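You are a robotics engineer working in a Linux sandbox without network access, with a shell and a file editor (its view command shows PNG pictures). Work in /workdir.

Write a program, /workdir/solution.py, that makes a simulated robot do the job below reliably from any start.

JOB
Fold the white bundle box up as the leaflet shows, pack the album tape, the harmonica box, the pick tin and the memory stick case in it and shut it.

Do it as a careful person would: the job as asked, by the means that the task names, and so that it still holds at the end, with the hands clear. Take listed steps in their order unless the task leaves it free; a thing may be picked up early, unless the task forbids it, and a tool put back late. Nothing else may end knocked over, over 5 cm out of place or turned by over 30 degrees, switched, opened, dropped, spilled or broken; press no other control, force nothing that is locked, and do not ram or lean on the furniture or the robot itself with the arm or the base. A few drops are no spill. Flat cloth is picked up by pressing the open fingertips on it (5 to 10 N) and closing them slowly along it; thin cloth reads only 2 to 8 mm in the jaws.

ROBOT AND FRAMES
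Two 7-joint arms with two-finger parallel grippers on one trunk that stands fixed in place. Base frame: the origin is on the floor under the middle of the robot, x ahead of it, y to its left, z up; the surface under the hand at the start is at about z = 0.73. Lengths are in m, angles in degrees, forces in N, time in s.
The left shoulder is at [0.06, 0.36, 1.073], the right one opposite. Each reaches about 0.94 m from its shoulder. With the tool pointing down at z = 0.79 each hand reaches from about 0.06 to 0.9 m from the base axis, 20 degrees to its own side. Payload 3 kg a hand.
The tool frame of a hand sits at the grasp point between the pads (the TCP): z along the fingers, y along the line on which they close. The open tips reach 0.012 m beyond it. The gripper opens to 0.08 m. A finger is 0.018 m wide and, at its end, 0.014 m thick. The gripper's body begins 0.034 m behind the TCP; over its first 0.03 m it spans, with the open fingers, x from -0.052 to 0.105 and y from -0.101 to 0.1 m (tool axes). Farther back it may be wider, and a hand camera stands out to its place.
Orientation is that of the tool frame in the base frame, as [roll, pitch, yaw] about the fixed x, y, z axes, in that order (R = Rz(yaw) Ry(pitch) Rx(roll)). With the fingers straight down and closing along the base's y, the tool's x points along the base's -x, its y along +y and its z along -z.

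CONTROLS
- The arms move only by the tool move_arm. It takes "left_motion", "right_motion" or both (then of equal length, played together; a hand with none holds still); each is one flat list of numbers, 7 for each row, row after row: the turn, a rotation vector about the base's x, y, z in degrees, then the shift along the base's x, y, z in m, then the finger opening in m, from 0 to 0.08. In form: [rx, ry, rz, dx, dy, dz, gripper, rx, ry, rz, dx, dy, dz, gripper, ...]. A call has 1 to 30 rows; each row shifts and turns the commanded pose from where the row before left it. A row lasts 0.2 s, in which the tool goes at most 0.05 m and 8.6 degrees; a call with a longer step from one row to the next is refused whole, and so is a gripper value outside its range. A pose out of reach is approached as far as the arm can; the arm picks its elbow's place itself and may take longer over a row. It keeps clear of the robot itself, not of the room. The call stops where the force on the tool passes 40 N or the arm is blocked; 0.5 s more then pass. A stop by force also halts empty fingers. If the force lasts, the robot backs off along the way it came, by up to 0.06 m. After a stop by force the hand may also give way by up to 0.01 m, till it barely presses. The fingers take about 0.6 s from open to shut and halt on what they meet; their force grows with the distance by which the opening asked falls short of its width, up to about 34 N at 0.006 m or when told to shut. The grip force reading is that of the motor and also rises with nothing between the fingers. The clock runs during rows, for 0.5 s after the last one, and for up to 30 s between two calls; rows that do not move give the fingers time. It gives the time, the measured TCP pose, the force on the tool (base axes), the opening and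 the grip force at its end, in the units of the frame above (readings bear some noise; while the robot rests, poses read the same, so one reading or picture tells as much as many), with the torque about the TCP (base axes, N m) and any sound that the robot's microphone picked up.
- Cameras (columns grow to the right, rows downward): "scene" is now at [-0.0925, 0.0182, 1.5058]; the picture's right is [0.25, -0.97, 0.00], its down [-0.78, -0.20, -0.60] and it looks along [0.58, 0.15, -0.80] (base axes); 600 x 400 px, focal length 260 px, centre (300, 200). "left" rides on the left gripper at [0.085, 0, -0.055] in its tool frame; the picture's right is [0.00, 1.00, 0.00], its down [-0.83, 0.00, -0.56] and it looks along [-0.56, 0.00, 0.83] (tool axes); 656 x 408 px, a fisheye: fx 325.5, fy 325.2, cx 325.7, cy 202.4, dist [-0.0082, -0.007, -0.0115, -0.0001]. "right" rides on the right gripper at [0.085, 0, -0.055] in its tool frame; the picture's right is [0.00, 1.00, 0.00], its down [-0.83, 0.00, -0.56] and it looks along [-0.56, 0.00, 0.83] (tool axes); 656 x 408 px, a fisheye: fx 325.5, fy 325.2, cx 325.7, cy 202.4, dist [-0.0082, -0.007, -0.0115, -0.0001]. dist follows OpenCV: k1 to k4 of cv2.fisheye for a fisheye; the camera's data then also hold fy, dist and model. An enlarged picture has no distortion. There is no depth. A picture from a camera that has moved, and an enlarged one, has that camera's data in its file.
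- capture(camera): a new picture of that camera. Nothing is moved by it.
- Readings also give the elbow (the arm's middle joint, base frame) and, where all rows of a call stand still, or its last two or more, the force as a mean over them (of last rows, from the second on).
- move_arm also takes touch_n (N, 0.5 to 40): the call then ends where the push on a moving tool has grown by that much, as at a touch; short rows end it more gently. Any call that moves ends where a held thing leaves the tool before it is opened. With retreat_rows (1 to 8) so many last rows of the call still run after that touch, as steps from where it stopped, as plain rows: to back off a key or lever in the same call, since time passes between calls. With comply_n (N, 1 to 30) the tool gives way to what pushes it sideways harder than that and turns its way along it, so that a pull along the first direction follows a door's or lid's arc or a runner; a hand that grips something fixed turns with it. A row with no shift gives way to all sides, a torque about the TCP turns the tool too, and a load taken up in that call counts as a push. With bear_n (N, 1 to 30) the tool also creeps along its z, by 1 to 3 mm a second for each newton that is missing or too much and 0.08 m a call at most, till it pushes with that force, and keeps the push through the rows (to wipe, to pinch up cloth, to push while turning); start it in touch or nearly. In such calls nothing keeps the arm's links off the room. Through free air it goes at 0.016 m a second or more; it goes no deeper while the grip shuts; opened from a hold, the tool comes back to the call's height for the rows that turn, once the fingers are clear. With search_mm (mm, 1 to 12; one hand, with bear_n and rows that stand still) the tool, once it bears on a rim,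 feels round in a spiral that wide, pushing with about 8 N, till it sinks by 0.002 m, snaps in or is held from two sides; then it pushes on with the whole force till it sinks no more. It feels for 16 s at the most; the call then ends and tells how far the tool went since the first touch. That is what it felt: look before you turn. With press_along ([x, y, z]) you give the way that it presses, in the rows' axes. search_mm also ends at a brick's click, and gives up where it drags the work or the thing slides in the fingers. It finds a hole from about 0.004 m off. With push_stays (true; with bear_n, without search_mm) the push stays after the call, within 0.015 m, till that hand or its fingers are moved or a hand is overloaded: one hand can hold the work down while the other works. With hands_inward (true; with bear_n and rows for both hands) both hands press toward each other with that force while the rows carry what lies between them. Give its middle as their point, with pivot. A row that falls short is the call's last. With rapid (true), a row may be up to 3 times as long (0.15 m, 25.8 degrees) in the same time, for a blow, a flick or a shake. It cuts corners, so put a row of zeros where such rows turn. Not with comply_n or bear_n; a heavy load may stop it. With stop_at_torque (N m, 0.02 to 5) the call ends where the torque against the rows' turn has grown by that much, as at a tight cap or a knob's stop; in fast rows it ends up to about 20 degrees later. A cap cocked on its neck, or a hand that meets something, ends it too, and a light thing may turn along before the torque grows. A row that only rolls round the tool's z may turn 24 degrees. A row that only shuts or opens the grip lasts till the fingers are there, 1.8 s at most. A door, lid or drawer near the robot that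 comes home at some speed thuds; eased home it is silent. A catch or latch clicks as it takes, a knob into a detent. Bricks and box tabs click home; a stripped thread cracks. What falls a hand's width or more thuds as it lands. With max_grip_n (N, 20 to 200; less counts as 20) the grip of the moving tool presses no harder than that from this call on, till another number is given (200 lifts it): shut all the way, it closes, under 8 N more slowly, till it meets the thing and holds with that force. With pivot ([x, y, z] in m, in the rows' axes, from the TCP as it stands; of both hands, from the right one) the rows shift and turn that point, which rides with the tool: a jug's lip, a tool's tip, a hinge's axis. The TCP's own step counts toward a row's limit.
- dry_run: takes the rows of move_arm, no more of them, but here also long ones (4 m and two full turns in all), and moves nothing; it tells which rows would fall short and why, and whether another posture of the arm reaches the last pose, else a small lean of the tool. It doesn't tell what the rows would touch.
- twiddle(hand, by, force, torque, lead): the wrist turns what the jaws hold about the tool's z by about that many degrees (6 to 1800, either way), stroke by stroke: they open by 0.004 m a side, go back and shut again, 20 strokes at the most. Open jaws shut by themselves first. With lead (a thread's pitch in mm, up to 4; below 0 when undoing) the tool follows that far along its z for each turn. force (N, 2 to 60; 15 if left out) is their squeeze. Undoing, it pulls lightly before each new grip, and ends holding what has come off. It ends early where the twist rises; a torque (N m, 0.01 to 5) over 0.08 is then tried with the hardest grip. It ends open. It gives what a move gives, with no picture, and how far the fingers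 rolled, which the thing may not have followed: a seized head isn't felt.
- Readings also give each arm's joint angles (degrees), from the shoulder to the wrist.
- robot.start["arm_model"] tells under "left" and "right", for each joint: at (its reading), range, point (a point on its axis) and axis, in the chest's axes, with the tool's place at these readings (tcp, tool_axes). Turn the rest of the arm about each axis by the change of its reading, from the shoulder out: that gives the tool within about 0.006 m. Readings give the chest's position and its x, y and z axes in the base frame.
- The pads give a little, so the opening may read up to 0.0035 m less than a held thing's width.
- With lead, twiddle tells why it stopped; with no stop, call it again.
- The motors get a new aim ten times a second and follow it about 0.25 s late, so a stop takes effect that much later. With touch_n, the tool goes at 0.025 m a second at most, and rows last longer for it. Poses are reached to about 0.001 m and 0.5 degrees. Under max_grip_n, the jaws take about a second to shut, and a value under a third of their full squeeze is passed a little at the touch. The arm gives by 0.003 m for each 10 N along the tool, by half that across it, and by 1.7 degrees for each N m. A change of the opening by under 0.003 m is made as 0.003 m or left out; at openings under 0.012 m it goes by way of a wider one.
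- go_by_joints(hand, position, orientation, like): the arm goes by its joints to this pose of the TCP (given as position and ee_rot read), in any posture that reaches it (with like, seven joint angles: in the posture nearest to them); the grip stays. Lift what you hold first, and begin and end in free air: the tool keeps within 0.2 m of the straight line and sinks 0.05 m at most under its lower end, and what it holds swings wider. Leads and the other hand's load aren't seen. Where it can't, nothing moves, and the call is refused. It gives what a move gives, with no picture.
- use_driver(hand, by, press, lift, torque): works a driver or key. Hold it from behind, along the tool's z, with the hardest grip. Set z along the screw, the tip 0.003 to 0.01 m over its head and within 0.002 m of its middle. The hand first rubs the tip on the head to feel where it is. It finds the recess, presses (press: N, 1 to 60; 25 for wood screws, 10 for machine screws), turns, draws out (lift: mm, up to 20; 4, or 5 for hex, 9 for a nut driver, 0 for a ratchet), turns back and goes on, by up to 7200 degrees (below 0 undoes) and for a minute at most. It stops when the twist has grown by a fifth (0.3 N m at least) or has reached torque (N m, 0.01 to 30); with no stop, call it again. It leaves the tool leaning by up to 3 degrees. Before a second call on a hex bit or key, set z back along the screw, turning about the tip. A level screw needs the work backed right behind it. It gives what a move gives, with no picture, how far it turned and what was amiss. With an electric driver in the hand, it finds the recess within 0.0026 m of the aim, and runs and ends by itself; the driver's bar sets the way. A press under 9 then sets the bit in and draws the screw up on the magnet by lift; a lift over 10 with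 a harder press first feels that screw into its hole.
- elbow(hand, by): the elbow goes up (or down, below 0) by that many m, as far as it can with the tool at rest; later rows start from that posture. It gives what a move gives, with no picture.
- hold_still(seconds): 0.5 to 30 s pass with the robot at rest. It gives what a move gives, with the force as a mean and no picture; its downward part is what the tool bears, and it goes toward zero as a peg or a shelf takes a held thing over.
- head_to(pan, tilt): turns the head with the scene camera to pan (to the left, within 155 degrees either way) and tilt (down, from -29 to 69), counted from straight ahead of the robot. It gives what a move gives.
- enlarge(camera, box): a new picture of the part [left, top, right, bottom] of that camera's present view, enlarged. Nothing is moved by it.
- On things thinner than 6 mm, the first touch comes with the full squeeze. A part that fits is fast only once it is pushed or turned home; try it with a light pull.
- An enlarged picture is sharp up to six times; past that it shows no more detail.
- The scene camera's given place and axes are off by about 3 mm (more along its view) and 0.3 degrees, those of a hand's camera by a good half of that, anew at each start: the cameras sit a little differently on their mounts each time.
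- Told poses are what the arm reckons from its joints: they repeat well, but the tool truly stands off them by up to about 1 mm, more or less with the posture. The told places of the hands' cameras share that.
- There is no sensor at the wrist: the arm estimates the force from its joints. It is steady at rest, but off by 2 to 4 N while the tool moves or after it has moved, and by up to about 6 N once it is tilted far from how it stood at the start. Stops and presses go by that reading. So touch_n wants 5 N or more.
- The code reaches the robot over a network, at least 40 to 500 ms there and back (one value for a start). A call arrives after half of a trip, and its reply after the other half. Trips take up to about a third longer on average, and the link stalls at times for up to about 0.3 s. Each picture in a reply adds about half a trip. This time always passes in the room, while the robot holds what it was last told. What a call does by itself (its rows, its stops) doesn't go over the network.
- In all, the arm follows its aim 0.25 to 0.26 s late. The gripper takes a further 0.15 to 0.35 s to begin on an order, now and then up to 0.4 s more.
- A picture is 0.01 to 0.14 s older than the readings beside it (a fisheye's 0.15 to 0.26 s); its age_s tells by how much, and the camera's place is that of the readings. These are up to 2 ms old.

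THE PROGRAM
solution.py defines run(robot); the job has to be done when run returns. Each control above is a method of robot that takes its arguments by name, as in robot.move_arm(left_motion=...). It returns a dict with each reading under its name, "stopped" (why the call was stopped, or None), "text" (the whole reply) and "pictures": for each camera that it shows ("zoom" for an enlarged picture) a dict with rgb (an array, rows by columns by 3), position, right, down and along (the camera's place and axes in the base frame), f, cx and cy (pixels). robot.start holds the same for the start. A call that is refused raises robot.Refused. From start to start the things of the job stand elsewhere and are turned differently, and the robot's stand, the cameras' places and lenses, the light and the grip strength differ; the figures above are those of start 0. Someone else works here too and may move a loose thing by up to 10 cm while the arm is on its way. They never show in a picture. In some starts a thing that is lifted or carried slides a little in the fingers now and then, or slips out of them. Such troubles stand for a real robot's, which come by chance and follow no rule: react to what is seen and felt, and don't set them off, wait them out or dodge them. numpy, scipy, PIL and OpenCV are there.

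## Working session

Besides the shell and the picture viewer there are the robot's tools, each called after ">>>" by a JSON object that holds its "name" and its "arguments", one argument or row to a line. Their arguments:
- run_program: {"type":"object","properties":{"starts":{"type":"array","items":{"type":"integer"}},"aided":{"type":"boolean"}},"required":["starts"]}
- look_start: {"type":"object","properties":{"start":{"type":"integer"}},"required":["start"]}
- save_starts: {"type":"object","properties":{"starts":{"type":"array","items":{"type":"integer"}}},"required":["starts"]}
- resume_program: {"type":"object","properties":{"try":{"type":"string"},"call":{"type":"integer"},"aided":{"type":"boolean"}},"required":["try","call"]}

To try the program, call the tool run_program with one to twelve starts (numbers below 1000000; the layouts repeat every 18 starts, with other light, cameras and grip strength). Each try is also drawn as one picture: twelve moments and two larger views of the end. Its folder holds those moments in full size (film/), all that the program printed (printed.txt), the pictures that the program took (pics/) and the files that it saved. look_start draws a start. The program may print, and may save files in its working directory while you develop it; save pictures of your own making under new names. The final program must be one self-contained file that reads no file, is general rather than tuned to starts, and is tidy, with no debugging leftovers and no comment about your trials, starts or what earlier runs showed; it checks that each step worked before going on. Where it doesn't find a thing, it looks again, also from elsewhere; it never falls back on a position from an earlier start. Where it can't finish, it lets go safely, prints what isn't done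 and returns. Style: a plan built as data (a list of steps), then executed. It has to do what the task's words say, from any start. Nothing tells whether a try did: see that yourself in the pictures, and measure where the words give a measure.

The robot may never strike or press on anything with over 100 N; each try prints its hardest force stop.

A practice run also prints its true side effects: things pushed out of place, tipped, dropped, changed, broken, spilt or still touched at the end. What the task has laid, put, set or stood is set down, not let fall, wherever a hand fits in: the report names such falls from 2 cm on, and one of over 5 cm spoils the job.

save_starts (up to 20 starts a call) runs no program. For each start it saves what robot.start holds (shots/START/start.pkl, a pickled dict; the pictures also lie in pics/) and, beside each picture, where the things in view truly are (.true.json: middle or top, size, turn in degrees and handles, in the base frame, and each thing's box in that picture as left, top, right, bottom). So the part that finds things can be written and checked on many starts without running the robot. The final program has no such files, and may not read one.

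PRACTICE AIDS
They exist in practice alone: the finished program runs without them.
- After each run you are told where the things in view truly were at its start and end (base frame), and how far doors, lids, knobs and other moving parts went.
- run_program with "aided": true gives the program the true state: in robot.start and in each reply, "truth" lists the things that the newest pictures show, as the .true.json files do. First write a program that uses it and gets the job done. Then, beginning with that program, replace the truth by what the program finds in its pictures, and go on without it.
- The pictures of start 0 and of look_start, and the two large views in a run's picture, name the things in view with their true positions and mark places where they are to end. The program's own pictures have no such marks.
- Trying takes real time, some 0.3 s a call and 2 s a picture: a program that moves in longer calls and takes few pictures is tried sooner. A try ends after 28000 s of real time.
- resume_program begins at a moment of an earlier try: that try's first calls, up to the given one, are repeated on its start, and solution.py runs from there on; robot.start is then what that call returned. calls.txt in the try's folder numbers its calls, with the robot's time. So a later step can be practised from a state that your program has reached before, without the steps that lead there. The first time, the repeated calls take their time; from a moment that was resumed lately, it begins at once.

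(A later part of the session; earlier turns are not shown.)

>>> {"name": "resume_program", "arguments": {
  "try": "110_start20",
  "call": 131,
  "aided": true
}}

```text
start 20: the program ran to its end; ended at 258 s after 20 calls; force stops 0; side effects: bundle is still touched; bundle front is still touched; bundle back is still touched; bundle roll is still touched; bundle right back ear is still touched; bundle left back ear is still touched; picture: runs/114_start20/film.png
truly, at the start (base frame, m): white bundle box middle [0.523, 0.122, 0.731], turned -2.0 degrees; album tape middle [0.591, -0.292, 0.773], turned -99.0 degrees; white bundle box inside top [0.523, 0.124, 0.733], turned -2.0 degrees; harmonica box middle [0.502, -0.277, 0.751], turned -99.0 degrees; pick tin middle [0.426, -0.214, 0.748], turned -99.0 degrees; memory stick case middle [0.411, -0.308, 0.747], turned -99.0 degrees; box leaflet middle [0.817, 0.106, 0.863], turned -93.0 degrees; white bundle box right front ear middle [0.651, 0.004, 0.731], turned to -0.0 degrees (shut 90.0, open 0.0); white bundle box right side middle [0.655, 0.117, 0.731], turned to 0.0 degrees (shut 90.0, open 0.0); white bundle box front wall middle [0.519, 0.01, 0.731], turned to -0.0 degrees (shut 90.0, open 0.0); white bundle box wall top middle [0.518, -0.019, 0.731], turned to -0.0 degrees (shut 90.0, open 0.0); white bundle box inner wall middle [0.517, -0.048, 0.731], turned to -0.0 degrees (shut 90.0, open 0.0); white bundle box right back ear middle [0.659, 0.229, 0.731], turned to 0.0 degrees (shut 90.0, open 0.0); bundle goods board middle [0.497, -0.276, 0.742], turned -99.0 degrees; white bundle box back wall middle [0.528, 0.234, 0.731], turned to -0.0 degrees (shut 90.0,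 open 0.0); white bundle box left front ear middle [0.387, 0.014, 0.731], turned to -0.0 degrees (shut 90.0, open 0.0)
truly, at the end (base frame, m): white bundle box middle [0.483, 0.086, 0.731], turned 1.0 degrees; album tape middle [0.591, -0.292, 0.773], turned -99.0 degrees; white bundle box inside top [0.483, 0.087, 0.733], turned 1.0 degrees; harmonica box middle [0.502, -0.277, 0.751], turned -99.0 degrees; pick tin middle [0.426, -0.214, 0.748], turned -99.0 degrees; memory stick case middle [0.411, -0.308, 0.747], turned -99.0 degrees; white bundle box inner wall middle [0.483, 0.007, 0.758], turned to 91.0 degrees (shut 90.0, open 0.0); white bundle box front wall middle [0.483, -0.001, 0.757], turned to 90.5 degrees (shut 90.0, open 0.0); white bundle box wall top middle [0.483, 0.003, 0.783], turned to 88.1 degrees (shut 90.0, open 0.0); white bundle box back wall middle [0.481, 0.198, 0.731], turned to 0.1 degrees (shut 90.0, open 0.0); white bundle box left back ear middle [0.404, 0.169, 0.757], turned to 88.3 degrees (shut 90.0, open 0.0); white bundle box right back ear middle [0.559, 0.171, 0.757], turned to 88.1 degrees (shut 90.0, open 0.0); white bundle box right side middle [0.589, 0.087, 0.757], turned to 90.4 degrees (shut 90.0, open 0.0); white bundle box left side middle [0.376, 0.085, 0.757], turned to 90.3 degrees (shut 90.0, open 0.0); white bundle box lid middle [0.48, 0.305, 0.732], turned to -0.1 degrees (shut 90.0, open 0.0); white bundle box left lid wing middle [0.358, 0.307, 0.732], turned to 0.9 degrees (shut 90.0, open 0.0)
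truly, parts that move: white bundle box right front ear turns from 90 (shut) to 0 (open) degrees: -0 at the start, -0 to 91.9 on the way, 90 at the end; white bundle box right side turns from 90 (shut) to 0 (open) degrees: 0 at the start, 0 to 90.4 on the way, 90.4 at the end; white bundle box front wall turns from 90 (shut) to 0 (open) degrees: -0 at the start, -0 to 90.5 on the way, 90.5 at the end; white bundle box wall top turns from 90 (shut) to 0 (open) degrees: -0 at the start, -0 to 97.9 on the way, 88.1 at the end; white bundle box inner wall turns from 90 (shut) to 0 (open) degrees: -0 at the start, -0 to 111 on the way, 91 at the end; white bundle box right back ear turns from 90 (shut) to 0 (open) degrees: 0 at the start, 0 to 89.3 on the way, 88.1 at the end; white bundle box back wall turns from 90 (shut) to 0 (open) degrees: -0 at the start, -0 to 0.7 on the way, 0.1 at the end; white bundle box left front ear turns from 90 (shut) to 0 (open) degrees: -0 at the start, -0 to 91.9 on the way, 90 at the end
17 -3:25/20 5:21/16 12:17/16 20:19/21 12:16/25 5:15/25 0:14/25 0:17/5 0:17/6 -3:15/24 5:11/16 12:12/20 20:15/25 12:12/19 5:10/25 0:11/1 0:13/6
END ns=90 fs=90 nfe=90 ffe=90 nbe=88 fbe=88 front=90 top=88 inner=91 back=0 lid=-0 nw=1
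```

```bash
cd /workdir/dev; wc -l src/*.py; cat src/g_job.py
```

```text
   46 src/a_head.py
   89 src/b_box.py
  260 src/c_vision.py
   26 src/d_table.py
  121 src/e_goods.py
  183 src/f_arms.py
  658 src/g_job.py
   93 src/h_plan.py
 1476 total


# ---------------------------------------------------------------- the job

HAND_AT = {FAR: "left", NEAR: "right"}
BACK, FRONT = 1, -1
OVER_BACK, OVER_FRONT = hand_rot(90, 0, 12), hand_rot(270, 0, -12)

Pair = namedtuple("Pair", "name hinge width bite_v squeeze twist sweep_v stagger spread stop elbow bend rest")
SIDES = Pair("side", 106.5, 51.0, 50, 20, -20, 0, 28, 76, (103.5, 3), 32, 140, 82)
WINGS = Pair("wing", 102.0, 42.5, 210, 18, -25, 228, 5, 28, (102.5, -1), 20, 168, 92)
# A rising panel's angle, the push on it (N) and the hand's lean, which keeps the floor from lifting.
SWEEP = [(28, 14, 2), (40, 11, -4), (55, 9, -8), (70, 7, -10), (90, 6, -9), (110, 6, 0),
         (125, 6, 7), (140, 6, 10), (155, 8, 13), (168, 10, 13)]


def require(condition, complaint):
    if not condition:
        raise Unfinished(complaint)


def stations(table):
    """Where the box is to lie for each part of the work. Near the robot it goes closer to the leaflet."""
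    cramped = np.interp(table.leaflet, (640, 680), (1, 0))
    wings_x = min(table.leaflet - 160 + 24 * cramped, table.edge + 254)
    wings_yaw = np.interp(wings_x, (500, 520, 590), (23, 34, 40))
    return {"fold": Place(min(table.leaflet - 230 + 11 * cramped, table.edge + 185), table.board + 240, 2 * cramped),
            "wings": Place(wings_x, table.board + 121 + wings_yaw, wings_yaw),
            "pack": Place(np.clip(510, table.edge + 125, table.leaflet - 135), table.board + 125, 5)}


def pad(side, u, v, z, lean, opening, twist=0):
    """The pad of the outer finger, facing the box's middle from that side."""
    rot = hand_rot(180 - 90 * side + twist, side * lean)
    return low((side * u, v, z), rot, opening, RIM * np.sign(twist), opening / 2)


def flank(pair, side, u, z, lean=4):
    """Both fingers' narrow faces, facing the box's middle from that side."""
    return low((side * u, pair.sweep_v + side * pair.stagger, z), hand_rot(180, side * lean), pair.spread, side * RIM)


def on_panel(pair, angle, push):
    """Where a flank has to aim to bear on a rising panel with that push (N)."""
    if angle <= 95:
        return (pair.hinge + pair.width * cos(angle) + 1.5 * sin(angle) - push / 2.1,
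                max(1, pair.width * sin(angle) - 1.5 * cos(angle) - 7.5))
    radius = pair.width - np.interp(angle, (140, 168), (8.5, 19))
    return (pair.hinge + radius * cos(angle) + (1.5 - push / 2.3) * sin(angle),
            1.5 + radius * sin(angle) - (1.5 - push / 2.8) * cos(angle))


def at_ear(side, end, angle, rise=0, gap=0):
    """The outer finger behind an ear that is turned in by that angle.

    At the ear nearest to the left shoulder the hand leans away from it, for the elbow's sake.
    """
    outward, opening, past = (np.interp(angle, *ends) for ends in (
        ((60, 120), (5, -5)), ((60, 120), (36, 14)), ((70, 110), (0, FINGER))))
    u = 108 - 44 * sin(angle) + (1.5 + gap) * cos(angle) - past
    v = 83.3 + 44 * cos(angle) + (1.5 + gap) * sin(angle)
    if (side, end) == (NEAR, BACK):
        outward, opening, rise = -15, 80, rise + 15
    rot = hand_rot(180 - 90 * end, side * outward, end * 12)
    return at((side * u, end * v, 19 + rise), rot, opening, -RIM, side * end * opening / 2)


def palm(u, z, roll, opening=10):
    """The underside of the left gripper's body, laid across the box's back end."""
    return at((u, 89, z), hand_rot(90, roll, 12), opening, depth=46.5)


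def trailing(v, z, opening, lean, u=0):
    """The pad of the right hand's finger that faces the lid."""
    return at((u, v, z), hand_rot(180, 0, -lean), opening, y=-opening / 2)


def leading(v, z, opening, lean, thickness=0.0):
    """The pad (or, with its thickness, the back) of the right hand's finger nearest to the lid."""
    return at((0, v, z), hand_rot(180, 0, -lean), opening, y=opening / 2 + thickness)


def side_grip(z, opening, tilt=0, v=-25, lean=12):
    """The right hand's fingers on both faces of the near side, tilting the box about its front edge."""
    front, raised = np.array([0, -88, 0]), turn("x", tilt)
    return Pose(front + raised.apply((-106.5, v, z) - front), raised * hand_rot(270, 0, -lean), opening)


def flap_pad(v, z, lean, opening, depth=16, u=10):
    """The pad of the left hand's finger that is farthest from the front wall."""
    return at((u, v, z), hand_rot(180, 0, lean), opening, y=opening / 2, depth=depth)


def lifter(v, z, lean=33, opening=0, depth=22, u=10):
    """The back of the left hand's finger that is nearest to the front wall."""
    return at((u, v, z), hand_rot(180, 0, lean), opening, y=-opening / 2 - FINGER - 0.17 * depth, depth=depth)


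def lid_end(angle, radius=215):
    """The lid's end, when it swings with the back wall about the floor's edge."""
    return 86.5 + radius * cos(angle), 1.5 + radius * sin(angle)


def straddle(lean, v=87, z=40):
    """The open left hand astride the box's back edge: one pad behind the back wall, one on the lid."""
    return flap_pad(v, z, lean, 80, 0, 0)


def tucker(v, z):
    """The right fingers' narrow faces, facing the lid."""
    return at((0, v, z), hand_rot(270, 0, -23), 60, -RIM)


class Job:
    def __init__(self, robot):
        self.robot, self.arms = robot, Arms(robot)
        self.box, self.stations, self.goods, self.white = {}, {}, {}, {}
        self.grip = None

    # -------- looking

    def picture(self, camera, white=None):
        return Picture(camera, self.robot.capture(camera=camera)["pictures"][camera], white)

    def adopt(self, state):
        self.box = state
        self.arms.place = Place(state["x"], state["y"], state["yaw"])

    def pictures(self, cameras):
        """New pictures of the resting scene, without the fingers."""
        time.sleep(0.3)
        pictures = [self.picture(camera) for camera in cameras]
        for picture in pictures:
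            if picture.camera in HANDS:
                picture.hide_fingers(self.arms.pose(picture.camera).opening)
        return pictures

    def look(self, cameras, creases=(), afresh=False):
        """Measures the box's place and these creases, starting from the angles given for them."""
        pictures, creases, before = self.pictures(cameras), dict(creases), self.arms.place
        guess = {**self.box, **before._asdict(), **creases}
        fit = fit_creases(pictures, guess, creases, afresh)
        if not fit.convincing:
            sought = seek_box(pictures, guess, 128, 40, PLACE_SPREADS)
            if sought.merit > fit.merit + 30:
                fit = fit_creases(pictures, sought.state, creases, afresh)
        if fit.agreeing < 35:
            raise Trouble("the box is not seen")
        self.adopt(fit.state)
        if not afresh and not self.lies_at(before, 25):
            raise Trouble("the box has moved")
        return fit

    def shows(self, goal):
        """Whether each of these creases was last seen folded by at least its angle."""
        return all(self.box.get(name, 0) >= angle for name, angle in goal.items())

    def find_blank(self):
        """Finds the blank, if need be with the head turned and the hands elsewhere, and then the table and the goods."""
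        for pan in (None, 10, 35, -15):
            if pan is not None:
                self.robot.head_to(pan=pan, tilt=52)
                self.arms.move(*(Pose(np.array([520, y + 5 * pan, 310]), hand_rot(180), 80) for y in (420, -200)))
            pictures = self.pictures(CAMERAS)
            fit = seek_box(pictures, {"x": 520, "y": 150, "yaw": 0}, 200, 60, {**PLACE_SPREADS, **mount_spreads(CAMERAS)})
            if fit.convincing:
                break
        else:
            raise Trouble("the blank is not seen")
        table = survey_table(pictures[0], fit.state)
        for good in GOODS:
            guess = Found((table.edge + table.leaflet) / 2, table.board - 140, 0, FELT, 0, 0)
            self.goods[good] = fit_good(pictures[0], fit.state, good, guess, 270, self.goods.items(), good.faces[:1])[1]
        self.adopt(fit.state)
        self.stations = stations(table)

    def calibrate(self):
        """Finds how the cameras sit on their mounts, from two views of the blank with each hand."""
        pictures = self.pictures(CAMERAS)
        self.white = {picture.camera: picture.white for picture in pictures}
        self.reach_edges(SIDES)
        fit = fit_box(pictures + self.pictures(HANDS), self.box, {**PLACE_SPREADS, **mount_spreads(CAMERAS)})
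        if not fit.convincing:
            raise Trouble("the views of the blank do not agree")
        self.adopt(fit.state)

    # -------- moving the box

    def elbow_out(self, most):
        """How far the left elbow swings out to clear the right arm; less where the table ends close by."""
        return self.roomy(17, most * np.interp(self.stations["fold"].y, (115, 250), (0.55, 1)))

    def roomy(self, tight, wide):
        """A measure that is kept tight where the right hand has to work close to the left shoulder."""
        return np.interp(self.stations["fold"].x, (415, 455), (tight, wide))

    def lies_at(self, place, within):
        """Whether the box lies within so many mm of the place, and within a third as many degrees."""
        miss = np.subtract(self.arms.place, place)
        return np.hypot(miss[0], miss[1]) < within and abs(miss[2]) < within / 3

    def drag_blank(self):
        def fingers(z):
            return low((70, 160, z), hand_rot(180, 0, 10), 0), low((-20, -105, z), hand_rot(180), 0)

        for _ in range(5):
            self.arms.move(*fingers(130))
            self.look(CAMERAS)
            if self.lies_at(self.stations["fold"], 7):
                return
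            self.arms.move(*fingers(12))
            self.arms.move(*fingers(-1), step=4)
            self.arms.slide(HANDS, self.stations["fold"], 3.5)
        raise Trouble("the blank does not follow the fingers")

    def keep_blank_square(self):
        if self.lies_at(self.stations["fold"], 24):
            return
        if self.shows({"near side": 68}):
            self.slide_box("fold")
            self.release_near_side()
        else:
            self.drag_blank()

    def take_near_side(self, v=-25, lean=12):
        self.arms.move(right=[side_grip(z, 30, 0, v, lean) for z in (130, 40)])
        self.arms.move(right=side_grip(40, 0, 0, v, lean), hold=3)
        if not 1.2 < self.arms.pose("right").opening < 8:
            raise Trouble("the near side is not between the fingers")

    def release_near_side(self):
        pose = self.arms.aim("right")._replace(opening=30)
        self.arms.move(right=[pose, pose, pose._replace(point=pose.point + (0, 0, 90))])

    def slide_box(self, station):
        self.take_near_side()
        self.arms.slide(["right"], self.stations[station], 9)

    # -------- sides and wings

    def start_crease(self, pair, side):
        """Clamps the blank between two pads, one of which lifts its edge till the crease takes a set."""
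        arms, edge = self.arms, pair.hinge + pair.width
        opening = 46 if pair is WINGS else 76 if side == FAR else self.roomy(76, 46)
        biter, holder = HAND_AT[side], HAND_AT[-side]

        def pads(u, z, other_u, other_z):
            return {biter: pad(side, u, pair.bite_v, z, 3.5, opening),
                    holder: pad(-side, other_u, pair.bite_v, other_z, 1.5, 80, pair.twist)}

        arms.move(**pads(edge + 13, 30, edge + 13, 30))
        arms.move(**pads(edge + 13, 4, edge + 13, 4), step=10)
        arms.move(**pads(edge + 11, -2, edge + 11, -1), step=3)
        arms.move(**pads(edge - 4, -2, edge - 4, -1), step=3, hold=1)
        u, other_u = (abs(arms.pose(hand).point[0] - pads(0, 0, 0, 0)[hand].point[0]) for hand in (biter, holder))
        u, shortening = u - 7, 0
        arms.move(**pads(u, -2, other_u - 5, -8), step=2, hold=1)
        for z in pair.width * np.array([0.18, 0.3, 0.41, 0.51]):
            u += shortening - np.clip((pair.squeeze - side * arms.force(biter)[0]) / 1.8, -3, 3)
            shortening = pair.width - np.sqrt(pair.width ** 2 - (z + 1) ** 2)
            u -= shortening
            arms.move(**pads(u, z, other_u - 5, -8), step=2, hold=1)
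        arms.move(**pads(edge - 2.5, pair.width / 3, other_u - 5, -4), step=3)
        arms.move(**pads(edge + 1, pair.width / 3, other_u, 0), step=3)
        arms.move(**pads(edge + 13, 12, edge + 13, 8), step=4)
        arms.move(**pads(edge + 13, 40, edge + 13, 40))
        name = f"{SIDE_NAME[side]} {pair.name}"
        self.look(CAMERAS, {name: 9})

    def beside_near_edge(self, pair, v, z, twist=0):
        return pad(NEAR, pair.hinge + pair.width + self.roomy(10, 30), v, z, self.roomy(0, 8), 60, twist)

    def reach_sides(self):
        self.keep_blank_square()
        self.reach_edges(SIDES)

    def reach_edges(self, pair):
        self.arms.swing("left", pad(FAR, pair.hinge + pair.width + 13, pair.bite_v, 85, 3.5, 76), self.elbow_out(pair.elbow))
        self.arms.swing("right", self.beside_near_edge(pair, pair.bite_v - 90, 85, pair.twist), -5)
        self.arms.move(right=self.beside_near_edge(pair, pair.bite_v, 50, pair.twist))

    def turn_hands(self, pair):
        """Turns the hands from their pads to their flanks."""
        edge = pair.hinge + pair.width
        self.arms.move([pad(FAR, edge + 12, pair.bite_v, 70, 3.5, 76), flank(pair, FAR, edge + 12, 70)],
                       [self.beside_near_edge(pair, pair.sweep_v - 70, 45), flank(pair, NEAR, edge + 6, 45, self.roomy(0, 6))])

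    def raise_panel(self, pair, side):
        """One hand sweeps a panel up and far over, while the other backs the box low on the opposite side."""
        arms, edge = self.arms, pair.hinge + pair.width
        name, opposite = (f"{SIDE_NAME[way]} {pair.name}" for way in (side, -side))
        upright = self.box[opposite] > 60
        stop, height, tilt, clear = (*pair.stop, 19, 28) if upright else (edge - 1, 3, 0, 7)

        def flanks(spot, back, z=height):
            return flank(pair, side, *spot), flank(pair, -side, stop + back, z, tilt)

        def go(path, **manner):
            arms.move(**dict(zip((HAND_AT[side], HAND_AT[-side]), map(list, zip(*path)))), **manner)

        start = max(22, self.box[name] + 8)
        go([flanks((edge + 6, 55, 0), clear, 60), flanks((edge + 6, 12, 0), clear, 12)])
        go([flanks((edge + 5, 3, 0), min(clear, 9), 3), flanks((*on_panel(pair, start - 8, 8), 2), -4)], step=4)
        go([flanks((*on_panel(pair, angle, push), lean), -push / 2.1)
            for angle, push, lean in SWEEP if start <= angle <= pair.bend], step=4, spin=3)
        arms.wait(5)
        go([*(flanks((*on_panel(pair, angle, 0), 7), 2, 3) for angle in (140, 110)),
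            flanks((pair.hinge + 20, pair.width - 8), 9, 4), flanks((edge - 12, pair.width - 8), clear, 8),
            flanks((edge - 12, 70), clear, 60)], step=12)
< truncated lines 320-398 >
...76, 12, 14, 0), leading(-68, 12, 30, 0), leading(-68, 90, 30, 0)], step=15)
        arms.move([palm(-1, 58, 0, 30), palm(0, 170, 0, 30)])
        arms.move(low((60, 160, 150), OVER_BACK, 30), side_grip(130, 30))
        self.look(CAMERAS, {"front": 90, "top": 85, "inner": 95})

    def go_to_wings(self):
        self.arms.move(low((110, 180, 170), OVER_BACK, 30), side_grip(130, 30))
        self.slide_box("wings")

    # -------- flap and back wall

    def go_to_packing(self):
        self.arms.move(low((130, 260, 160), hand_rot(180), 30), side_grip(130, 30))
        self.look(CAMERAS)
        self.slide_box("pack")

    def fold_flap(self):
        def pinch(swing, bend=113, opening=0, back=0):
            v, z = lid_end(swing, 214 - 3 * min(1, swing / 50))
            return flap_pad(v + (43 + back) * cos(bend), z + (43 + back) * sin(bend), 90 - bend, opening)

        arms = self.arms
        arms.swing("left", flap_pad(340, 110, 20, 80), 0)
        self.look(CAMERAS)
        arms.move([flap_pad(373, 60, 35, 80), flap_pad(373, 22, 35, 80)])
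        arms.move(right=side_grip(40, 0, 6), spin=1.5, hold=1)
        arms.move(flap_pad(343, 22, 35, 80), step=10)
        arms.move(right=[side_grip(40, 0), side_grip(36, 0)], step=2, spin=1.5)
        arms.move([flap_pad(300 + 43 * cos(bend), z + 43 * sin(bend), lean, opening) for bend, z, lean, opening in (
            (0, 22, 35, 30), (20, 16, 32, 16), (45, 8, 26, 8), (70, 1, 20, 0), (90, 1, 0, 0), (113, 1, -23, 0))],
            step=5, spin=4, hold=2)
        arms.move([pinch(swing) for swing in (10, 25, 42, 58)], step=14, hold=10)
        arms.move([pinch(35), pinch(24, 100), pinch(24, 100, 20), pinch(24, 95, 40, 35), lifter(345, 120, 25)], step=18)
        self.look(["left", "scene"], {"back": 12, "lid": 5, "flap": 58})
        require(self.lid_reach()[0] > 8, "the lid does not stand off the table")

    def lid_reach(self):
        """The angle and the radius at which the lid's end stands over the floor's back edge."""
        back, lid = self.box["back"], self.box["back"] + self.box["lid"]
        v, z = 51 * cos(back) + 163 * cos(lid), 51 * sin(back) + 163 * sin(lid)
        return np.degrees(np.arctan2(z, v)), np.hypot(v, z) + 1.5

    def raise_back(self):
        arms, start = self.arms, self.lid_reach()[0]
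        v, z = lid_end(max(11.5, start - 1))
        arms.move([lifter(v + 50, z + 70, 25), lifter(v + 38, z), lifter(v + 3, z)], side_grip(36, 0))
        arms.move([lifter(*lid_end(swing)) for swing in np.linspace(start + 7, 102, 7)], step=16, hold=1)
        arms.move([*(lifter(*lid_end(swing)) for swing in (80, 60, 45)), lifter(295, 150), lifter(295, 200, 15)], step=25)
        self.look(CAMERAS, {"back": 35, "lid": 8})

    # -------- packing

    def see_good(self, good, camera="right", span=130, stay=0.0, least=0.9):
        """Looks for a thing within span of where it was last seen, and tells whether it is there."""
        time.sleep(0.3)
        picture, found = self.picture(camera, self.white[camera]), self.goods[good]
        others = [(other, self.goods[other]) for other in GOODS[:GOODS.index(good)]]
        for _ in range(2):
            score, found = fit_good(picture, self.box, good, found, span, others, stay=stay)
            floor = self.floor_under(good, found, picture)
            if score < 0.8 or floor == found.floor:
                break
            found, span = found._replace(floor=floor), 30
        if score >= least:
            self.goods[good] = found
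        return score >= least

    def floor_under(self, good, found, picture):
        if np.all(abs(self.in_box(corners(good, found).mean(0)))[:2] < (106, 86)):
            return CARD
        around = corners(good._replace(length=good.length + 30), found._replace(width=found.width + 30, floor=0, height=0))
        return 0 if is_table(picture.colours(picture.pixels(around, self.box))).mean() > 0.7 else FELT

    def in_box(self, points):
        return to_box(Pose(points, Rotation.identity(), 0), self.arms.place).point

    def find_good(self, good):
        """Looks down on a thing. If it is not where it was, it is sought from high over the box and the board."""
        for least in (1.1, 0.85):
            for rise in (70, 20):
                self.hover(good, rise)
                if self.see_good(good, least=least):
                    return
            for camera, u, v in (("right", 40, -100), ("right", 0, -300), ("right", -150, -250), ("scene", -100, -420)):
                self.arms.move(right=Pose(np.array([u, v, 250]), hand_rot(180), 60))
                if self.see_good(good, camera, 330, least=least):
                    return
        raise Trouble(f"the {good.name} is not seen")

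    def over(self, good, z, opening):
        """The right hand ready to grip a thing, at that height over the table."""
        found = self.goods[good]
        heading = 200 if good is TIN else (found.yaw - 140) % 180 + 140
        return to_box(Pose(np.array([found.x, found.y, z]), hand_rot(heading), opening), self.arms.place)

    def hover(self, good, rise):
        found = self.goods[good]
        z = TIP + max(62, found.floor + found.height + 20) + rise
        self.arms.move(right=self.over(good, z, min(80, found.width + (12 if found.floor == CARD else 26))))

    def come_over(self, good):
        """Brings the open hand close over a thing, and makes sure that the thing is still there."""
        for _ in range(5):
            before = self.goods[good]
            self.hover(good, 0)
            if not self.see_good(good, stay=0.3):
                self.find_good(good)
            elif np.hypot(*np.subtract(self.goods[good], before)[:2]) < 6:
                return
        raise Trouble(f"the {good.name} is not seen clearly")

    def pick(self, good):
        """Grips a thing from above and lifts it. The grip is the TCP's height over its underside."""
        arms, found = self.arms, self.goods[good]
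        grip = TIP + (found.height - 20 if found.height > 40 else found.height / 2 - 1)
        arms.move(right=self.over(good, found.floor + grip, arms.aim("right").opening), step=5, touch_n=9)
        arms.move(right=self.over(good, found.floor + grip, found.width - 8), hold=3)
        if abs(arms.pose("right").opening - found.width) > 4:
            raise Trouble(f"the {good.name} is not between the fingers")
        self.grip = (good, grip)
        arms.move(right=self.over(good, 71 + grip, found.width - 8), step=20, carrying=True)

    def carry_over(self, good, v):
        """Brings the held thing over the box. Gives u and v for the hand, allowing for a slide in the fingers."""
        arms, width, grip = self.arms, self.goods[good].width, self.grip[1]
        spot, way = np.array([good.u, v]), np.array([cos(good.camera), sin(good.camera)])
        midway = spot if good is TIN else spot - (spot @ way + 10) * way
        arms.move(right=Pose(np.r_[midway, 71 + grip], hand_rot(good.camera), width - 8), step=25, carrying=True)
        if arms.pose("right").opening < width - 4:
            raise Trouble(f"the {good.name} has slipped out")
        self.look(["left", "scene"])
        if good is TIN:
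            return spot
        slid = near_end(self.picture("right", self.white["right"]), self.box, good,
                        arms.measured("right").point - (0, 0, grip), arms.place.yaw + good.camera) - good.length / 2
        return spot - way * (slid if 3 < abs(slid) < 27 else 0)

    def lower(self, good, pose):
        """Lowers the held thing till it stands, at the pose or on something a little higher."""
        try:
            self.arms.move(right=pose, step=5, spin=2, carrying=True, touch_n=9)
        except Trouble:
            if self.arms.pose("right").point[2] > pose.point[2] + 26:
                raise
        x, y, _ = self.arms.measured("right").point
        self.goods[good], self.grip = self.goods[good]._replace(x=x, y=y, yaw=self.arms.place.yaw + good.camera, floor=CARD), None

    def set_down(self, good):
        arms, width, grip = self.arms, self.goods[good].width, self.grip[1]
        pose = Pose(np.r_[self.carry_over(good, good.v), 69 + grip], hand_rot(good.camera), width - 8)
        arms.move(right=pose, carrying=True)
        self.lower(good, pose._replace(point=pose.point - (0, 0, 69 - CARD)))
        arms.move(right=arms.aim("right")._replace(opening=width + 7), hold=2)
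        arms.move(right=pose._replace(point=pose.point + (0, 0, 40), opening=width + 7), step=15)

    def lay_down(self, good):
        """Stands the tape aslant in the box, lowers it onto its face with one finger and slides it forward."""
        def slanting(z, lean, opening=self.goods[good].width - 8):
            return at((u, 5, z), hand_rot(180, 0, -lean), opening, y=-self.goods[good].width / 2, depth=TIP - grip)

        def behind(v, z):
            return Pose(np.array([u, v, z]), hand_rot(180), 0)

        arms, grip = self.arms, self.grip[1]
        u = self.carry_over(good, 13)[0]
        arms.move(right=slanting(69, 3), carrying=True)
        self.lower(good, slanting(CARD - 0.5, 21))
        arms.move(right=slanting(CARD, 21, 70), hold=1)
        arms.move(right=trailing(-53, 26, 70, 8, u), step=4, spin=3)
        arms.move(right=[behind(-10, 90)._replace(opening=70), behind(65, 90), behind(65, 27)])
        arms.move(right=behind(good.v + 45, 25), step=6)
        arms.move(right=[behind(good.v + 50, 30), behind(good.v + 50, 110), behind(good.v, 130)._replace(opening=60)])

    def is_packed(self, good):
        u, v, z = self.in_box(corners(good, self.goods[good])).T
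        return abs(u).max() < 103 and v.min() > -74 and v.max() < 84 and z.max() < 50

    def pack(self, good):
        self.find_good(good)
        for _ in range(3):
            miss = self.in_box(corners(good, self.goods[good]).mean(0))[:2] - (good.u, good.v)
            if self.is_packed(good) and np.hypot(*miss) < 10:
                break
            self.come_over(good)
            self.pick(good)
            (self.lay_down if self.goods[good].height > 40 else self.set_down)(good)
            if not self.see_good(good, span=60):
                self.find_good(good)
        require(self.is_packed(good), f"the {good.name} does not lie in the box")

    # -------- shutting

    def swing_lid(self):
        """Swings the back wall upright and the lid half over the box, which the right hand holds meanwhile."""
        def on_lid(angle, radius):
            return lifter(86.5 - radius * sin(angle) + 1.5 * cos(angle), 52.5 + radius * cos(angle) + 1.5 * sin(angle),
                          33, 80, 0, 0)

        arms = self.arms
        arms.move(lifter(310, 190, 20, 80, u=0), side_grip(130, 30, 0, -50, 28))
        self.look(CAMERAS, {name: self.box[name] for name in ("back", "lid")})
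        self.take_near_side(-50, 28)
        (start, radius), creased = self.lid_reach(), self.box["lid"] > 25
        ends = [lid_end(swing, radius) for swing in np.linspace(np.clip(start - 9, 21, 80), 122 if creased else 100, 7)]
        arms.move(lifter(ends[0][0] + 24, ends[0][1] - 3, 33, 80, u=0), side_grip(36, 0, 0, -50, 28))
        arms.move([lifter(*end, 33, 80, u=0) for end in ends], step=16, hold=1)
        arms.move([on_lid(45, 150), on_lid(47, 102)] if creased else [on_lid(30, 130), on_lid(42, 102)], step=10)
        arms.move(right=side_grip(42, 20, 0, -50, 28), hold=2)
        arms.move(right=[side_grip(80, 20, 0, -80, 28), Pose(np.array([-100, -190, 110]), hand_rot(270, 0, -20), 60),
                         tucker(-170, 110)], step=25)
        arms.move(on_lid(55, 82), step=6)

    def lower_lid(self):
        """Brings the flap over the front wall. The box may slide off the rear pad; tucking pushes it back there."""
        self.swing_lid()
        self.arms.move([straddle(33, 95), straddle(33)], step=6, spin=3, hold=1)
        place = self.arms.place
        self.look(["right", "scene"], {"back": 90, "lid": 63})
        self.arms.place = place
        if not self.shows({"back": 78, "lid": 50}):
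            raise Trouble("the lid is not over the box")

    def tuck_flap(self, rise):
        """Bends the flap in over the front wall and lowers the lid. Tells whether both hands got there freely."""
        arms = self.arms
        arms.move(right=[tucker(-135, 128), tucker(-102, 124 + rise)], step=15)
        arms.move(right=[tucker(-88, 106 + rise), tucker(-66, 91 + rise)], step=4)
        arms.move(straddle(23), tucker(-67.5, 73), step=3, spin=1.5, hold=1)
        if arms.pose("right").point[1] > arms.aim("right").point[1] - 7:
            arms.move(straddle(16), tucker(-74, 67), step=3, spin=1.5, hold=1)
            if arms.force("left")[2] < 13:
                return True
        arms.move(straddle(33), tucker(-120, 80), step=8, spin=3)
        return False

    def shut_lid(self):
        arms = self.arms
        if not any(self.tuck_flap(rise) for rise in (0, 6, -5)):
            raise Trouble("the flap does not go behind the front wall")
        arms.move(right=tucker(-110, 70), step=8)
        arms.move([straddle(10), straddle(7.5)], step=3, spin=1.5, hold=5)
        arms.move([straddle(10, 94, 50), straddle(10, 120, 160)], [tucker(-115, 70), tucker(-170, 150)], step=15)
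        self.look(CAMERAS, {"back": 90, "lid": 90})

    # -------- after trouble

    def let_go(self):
        """Puts back what is held, opens the fingers and draws both hands up; if that fails, away from the robot."""
        arms = self.arms
        held, self.grip = self.grip, None
        if held and arms.pose("right").opening > self.goods[held[0]].width - 4:
            (good, grip), pose = held, arms.aim("right")
            found = self.goods[good]
            with suppress(Trouble, self.robot.Refused):
                pose.point[2] = 71 + grip
                arms.move(right=[pose, self.over(good, 71 + grip, pose.opening)], step=20, carrying=True)
                arms.move(right=self.over(good, found.floor + grip, pose.opening), step=5, touch_n=9)
        for hand, ahead in (("right", 0), ("left", 0), ("right", 50), ("left", 0)):
            pose = arms.measured(hand)
            if pose.point[2] < 170:
                opened = pose._replace(opening=min(80, pose.opening + 10))
                drawn = pose.point + pose.rot.apply([0, 0, -50]) + (ahead, 0, 0)
                with suppress(Trouble, self.robot.Refused):
                    arms.follow({hand: [opened, opened, opened._replace(point=drawn),
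                                        opened._replace(point=np.r_[drawn[:2], max(drawn[2], 190)])]}, step=15)

    def look_afresh(self, creases):
        """Brings both hands high over the box, and finds it and the angles of these creases again."""
        self.arms.swing("left", Pose(np.array([70, 250, 250]), hand_rot(180), 60), 0)
        self.arms.swing("right", Pose(np.array([-30, -130, 210]), hand_rot(180), 60), 0)
        self.look(CAMERAS, {name: self.box.get(name, 0) for name in creases}, afresh=True)
```

```bash
cd /workdir/dev; cat src/h_plan.py; cat src/f_arms.py
```

```text
# ---------------------------------------------------------------- the plan

# A goal names creases and the least angles that they have to show. A step or stage is skipped where
# its goal is already met. A stage is begun anew when one of its steps breaks off.
Step = namedtuple("Step", "what action arguments goal", defaults=[(), {}])
Stage = namedtuple("Stage", "what goal steps")

PLAN = [
    Stage("look round", {}, [
        Step("find the blank and the goods", Job.find_blank)]),
    Stage("lay the blank ready", {}, [
        Step("lay the blank square", Job.drag_blank),
        Step("calibrate the cameras", Job.calibrate)]),
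    Stage("raise the sides", {"far side": 68, "near side": 68}, [
        Step("reach the sides", Job.reach_sides),
        Step("start the far side's crease", Job.start_crease, (SIDES, FAR), {"far side": 5}),
        Step("start the near side's crease", Job.start_crease, (SIDES, NEAR), {"near side": 5}),
        Step("turn the hands", Job.turn_hands, (SIDES,)),
        Step("raise the far side", Job.raise_panel, (SIDES, FAR), {"far side": 68}),
        Step("raise the near side", Job.raise_panel, (SIDES, NEAR), {"near side": 68})]),
    Stage("fold the ears in and lock the front wall over them", {"front": 84}, [
        Step("hold the floor down", Job.hold_floor),
        Step("fold the near back ear", Job.fold_ear, (NEAR, BACK), {"near back ear": 75}),
        Step("fold the far back ear", Job.fold_ear, (FAR, BACK), {"far back ear": 75}),
        Step("hold the sides upright", Job.hold_sides),
        Step("fold the near front ear", Job.fold_ear, (NEAR, FRONT), {"near front ear": 75}),
        Step("fold the far front ear", Job.fold_ear, (FAR, FRONT), {"far front ear": 75}),
        Step("raise the front wall", Job.raise_front, (), {"front": 18}),
        Step("fold the front wall over", Job.fold_front_over),
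        Step("lock its tabs", Job.lock_tabs)]),
    Stage("fold the lid's wings", {"far wing": 80, "near wing": 80}, [
        Step("bring the lid within reach", Job.go_to_wings),
        Step("let go of the box", Job.release_near_side),
        Step("reach the wings", Job.reach_edges, (WINGS,)),
        Step("start the far wing's crease", Job.start_crease, (WINGS, FAR), {"far wing": 5}),
        Step("start the near wing's crease", Job.start_crease, (WINGS, NEAR), {"near wing": 5}),
        Step("turn the hands", Job.turn_hands, (WINGS,)),
        Step("raise the far wing", Job.raise_panel, (WINGS, FAR), {"far wing": 80}),
        Step("raise the near wing", Job.raise_panel, (WINGS, NEAR), {"near wing": 80})]),
    Stage("fold the lid's flap and raise the back wall", {"flap": 45, "back": 22}, [
        Step("bring the box to the goods", Job.go_to_packing),
        Step("fold the flap", Job.fold_flap, (), {"flap": 45}),
        Step("raise the back wall", Job.raise_back, (), {"back": 22}),
        Step("let go of the box", Job.release_near_side)]),
    *(Stage(f"pack the {good.name}", {}, [Step(f"pack the {good.name}", Job.pack, (good,))]) for good in GOODS),
    Stage("shut the lid", {"back": 84, "lid": 85}, [
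        Step("swing the lid over the box", Job.lower_lid),
        Step("tuck the flap in and press the lid home", Job.shut_lid)]),
]


def take_step(job, step):
    """Takes a step, and takes it again if it has run its course without result."""
    if step.goal and job.shows(step.goal):
        return
    for _ in range(3):
        try:
            step.action(job, *step.arguments)
            require(job.shows(step.goal), "the card has sprung back")
            return
        except Unfinished as complaint:
            print(f"{step.what}: {complaint}")
    raise Trouble(f"could not {step.what}")


def perform(job, stage):
    """Works through a stage, and tells whether it got done. Whatever goes wrong, the hands let go safely."""
    creases = {name for part in (stage, *stage.steps) for name in part.goal}
    for attempt in range(4):
        try:
            if attempt and job.stations:
                job.look_afresh(sorted(creases))
                if stage.goal and job.shows(stage.goal):
                    return True
            for step in stage.steps:
                take_step(job, step)
            if job.shows(stage.goal):
                return True
        except Exception as trouble:
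            print(f"{stage.what}: {trouble}")
        job.let_go()
    return False


def run(robot):
    job = Job(robot)
    for number, stage in enumerate(PLAN):
        if not perform(job, stage):
            print("Not done: " + "; ".join(rest.what for rest in PLAN[number:]))
            return
    print("The box is folded, packed and shut.")


# ---------------------------------------------------------------- the arms

HANDS = ("left", "right")
TIP = 12.5        # from the TCP to the fingertips
FINGER = 13.0     # thickness of a fingertip
RIM = 9.0         # half of its width

Pose = namedtuple("Pose", "point rot opening")
Place = namedtuple("Place", "x y yaw")


def hand_rot(camera, lean_u=0.0, lean_v=0.0):
    """Fingers down, the hand's camera toward that heading, the wrist leaning toward +u and +v."""
    return turn("y", lean_u) * turn("x", -lean_v) * turn("z", camera) * turn("x", 180)


def at(point, rot, opening, x=0.0, y=0.0, depth=0.0):
    """The pose that brings a spot of the fingers (tool x and y, depth behind the tips) to the point."""
    return Pose(np.array(point, float) - rot.apply([x, y, TIP - depth]), rot, opening)


def low(point, rot, opening, x=0.0, y=0.0):
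    """Like at(), but the point's height is that of the fingertips' lowest corner."""
    pose = at(point, rot, opening, x, y)
    up = rot.inv().apply([0, 0, 1])
    pose.point[2] = point[2] - TIP * up[2] + RIM * abs(up[0]) + (opening / 2 + FINGER) * abs(up[1])
    return pose


def to_table(pose, place):
    heading = turn("z", place.yaw)
    return Pose(heading.apply(pose.point) + (place.x, place.y, 0), heading * pose.rot, pose.opening)


def to_box(pose, place):
    back = turn("z", -place.yaw)
    return Pose(back.apply(pose.point - (place.x, place.y, 0)), back * pose.rot, pose.opening)


def difference(start, goal):
    """The turn (a rotation vector) and the shift from one pose to another."""
    return (goal.rot * start.rot.inv()).as_rotvec(degrees=True), goal.point - start.point


def between(start, goal, row, rows):
    """The pose after so many rows. The opening changes in steps that the gripper can follow."""
    spin, shift = difference(start, goal)
    change = goal.opening - start.opening
    steps = np.clip(abs(change) // 4, 1, rows)
    return Pose(start.point + shift * row / rows, Rotation.from_rotvec(spin * row / rows, degrees=True) * start.rot,
                start.opening + change * np.ceil(row * steps / rows) / steps)


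def posture(hand, pose, elbow):
    """Joint angles that about reach the pose, with the elbow swung to the left by that angle."""
    sign, upper_arm, forearm = -1 if hand == "left" else 1, 326, 393
    way = pose.point + pose.rot.apply([0, 0, -207]) - (60, -360 * sign, 1073 - TABLE_Z)
    way[:2] -= 88 * unit(way[:2])
    span = min(np.linalg.norm(way), 700)
    bearing, rise, lift, bend = np.degrees([
        np.arctan2(way[1], way[0]), np.arcsin(unit(way)[2]),
        np.arccos((upper_arm ** 2 + span ** 2 - forearm ** 2) / (2 * upper_arm * span)),
        np.arccos((span ** 2 - upper_arm ** 2 - forearm ** 2) / (2 * upper_arm * forearm))])
    upper = Rotation.from_rotvec(-elbow * unit(way), degrees=True) * turn("ZY", [bearing, 75.4 - rise - lift])
    wrist = (upper * turn("y", bend + 26.7)).inv() * pose.rot
    joints = np.r_[upper.as_euler("ZYZ", degrees=True), bend + 26.7, wrist.as_euler("ZYZ", degrees=True)]
    joints[::2] *= sign
    joints[6] = (joints[6] + 209) % 360 - 209
    return joints.tolist()


class Arms:
    """Moves the hands through poses in the box's frame, which lies at self.place."""

    def __init__(self, robot):
        self.robot, self.reading, self.place = robot, robot.start, Place(0, 0, 0)
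        self.told = {hand: self.measured(hand) for hand in HANDS}
        self.aims = dict(self.told)
        self.clicks = 0

    def measured(self, hand):
        return Pose(1000 * np.array(self.reading[f"{hand}_position"]) - (0, 0, TABLE_Z),
                    turn("xyz", self.reading[f"{hand}_ee_rot"]), 1000 * self.reading[f"{hand}_opening"])

    def pose(self, hand):
        return to_box(self.measured(hand), self.place)

    def aim(self, hand):
        return to_box(self.aims[hand], self.place)

    def force(self, hand):
        return turn("z", -self.place.yaw).apply(self.reading[f"{hand}_force"])

    def note(self, reply):
        self.reading = reply
        self.clicks += " ".join(re.findall(r"heard:.*", reply["text"])).count("click")

    def wait(self, seconds):
        self.note(self.robot.hold_still(seconds=seconds))

    def move(self, left=None, right=None, **manner):
        """Takes each hand to its pose, or through its list of poses, side by side."""
        paths = {hand: [path] if isinstance(path, Pose) else path
                 for hand, path in zip(HANDS, (left, right)) if path is not None}
        self.follow({hand: [to_table(pose, self.place) for pose in path] for hand, path in paths.items()}, **manner)

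    def slide(self, hands, goal, step):
        """Moves the box's frame to the goal, and these hands with it."""
        places = [Place(*place) for place in np.linspace(self.place, goal, 7)[1:]]
        self.follow({hand: [to_table(self.aim(hand), place) for place in places] for hand in hands},
                    step=step, spin=3, hold=1)
        self.place = goal

    def follow(self, paths, step=35, spin=8, hold=0, carrying=False, **guard):
        """Goes at most step mm and spin degrees a row, and then rests for hold rows."""
        rows, last = [], self.told
        for leg in range(max(map(len, paths.values()))):
            goal = {**self.aims, **{hand: path[min(leg, len(path) - 1)] for hand, path in paths.items()}}
            count = 1
            for hand in HANDS:
                angle, way = map(np.linalg.norm, difference(last[hand], goal[hand]))
                grip = abs(goal[hand].opening - last[hand].opening)
                count = max(count, int(np.ceil(max(way / step, angle / spin, grip / 22))))
            rows += [{hand: between(last[hand], goal[hand], row + 1, count) for hand in HANDS}
                     for row in range(count)]
            last = goal
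        self.aims = last
        try:
            self.play(rows + [last] * hold, carrying, step < 10 and not guard, guard)
        except Trouble:
            self.aims.update({hand: self.told[hand] for hand in paths})
            raise

    def play(self, rows, carrying, slow, guard):
        """Sends the rows.

        They go on after a near miss, after card has sprung from the fingers, and after one jolt in slow work.
        """
        halts = jolts = 0
        while rows:
            count = int(np.ceil(len(rows) / np.ceil(len(rows) / 30)))
            self.send(rows[:count], guard)
            short = re.search(r"out of reach.*", self.reading["text"])
            stop = self.reading["stopped"] or short and short[0]
            if not stop:
                self.told, rows = dict(rows[count - 1]), rows[count:]
                continue
            row = min(count, int((re.search(r"row (\d+)", stop) or (0, count))[1])) - 1
            self.told = {hand: self.measured(hand)._replace(opening=rows[row][hand].opening) for hand in HANDS}
            halts += 1
            if self.reading["stopped"]:
                jolts += "left the tool" not in stop
                harmless, rows = not carrying and jolts <= slow, rows[row:]
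            else:
                harmless = all(np.linalg.norm(self.told[hand].point - rows[row][hand].point) < 20 for hand in HANDS)
                rows = rows[row + 1:]
            if not harmless or halts > 8:
                raise Trouble(stop.split(" (the readings")[0])
            rows[:1] = [{hand: between(self.told[hand], goal[hand], k, 3) for hand in HANDS}
                        for goal in rows[:1] for k in (1, 2, 3)]

    def send(self, rows, guard):
        motions = {}
        for hand in HANDS:
            path = [self.told[hand]] + [row[hand] for row in rows]
            numbers = np.array([np.r_[np.concatenate(difference(a, b)), np.clip(b.opening, 0, 80)]
                                for a, b in zip(path, path[1:])])
            motions[f"{hand}_motion"] = (numbers / (1, 1, 1, 1000, 1000, 1000, 1000)).ravel().tolist()
        self.note(self.robot.move_arm(**motions, **guard))

    def swing(self, hand, pose, elbow):
        """Goes to a pose in free air by the joints, with the elbow swung to the left by that angle."""
        goal = to_table(pose, self.place)
        try:
            self.note(self.robot.go_by_joints(
                hand=hand, position=((goal.point + (0, 0, TABLE_Z)) / 1000).tolist(),
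                orientation=goal.rot.as_euler("xyz", degrees=True).tolist(), like=posture(hand, goal, elbow)))
            self.told[hand] = self.measured(hand)._replace(opening=self.told[hand].opening)
        except self.robot.Refused:
            pass
        self.follow({hand: [goal]})
```

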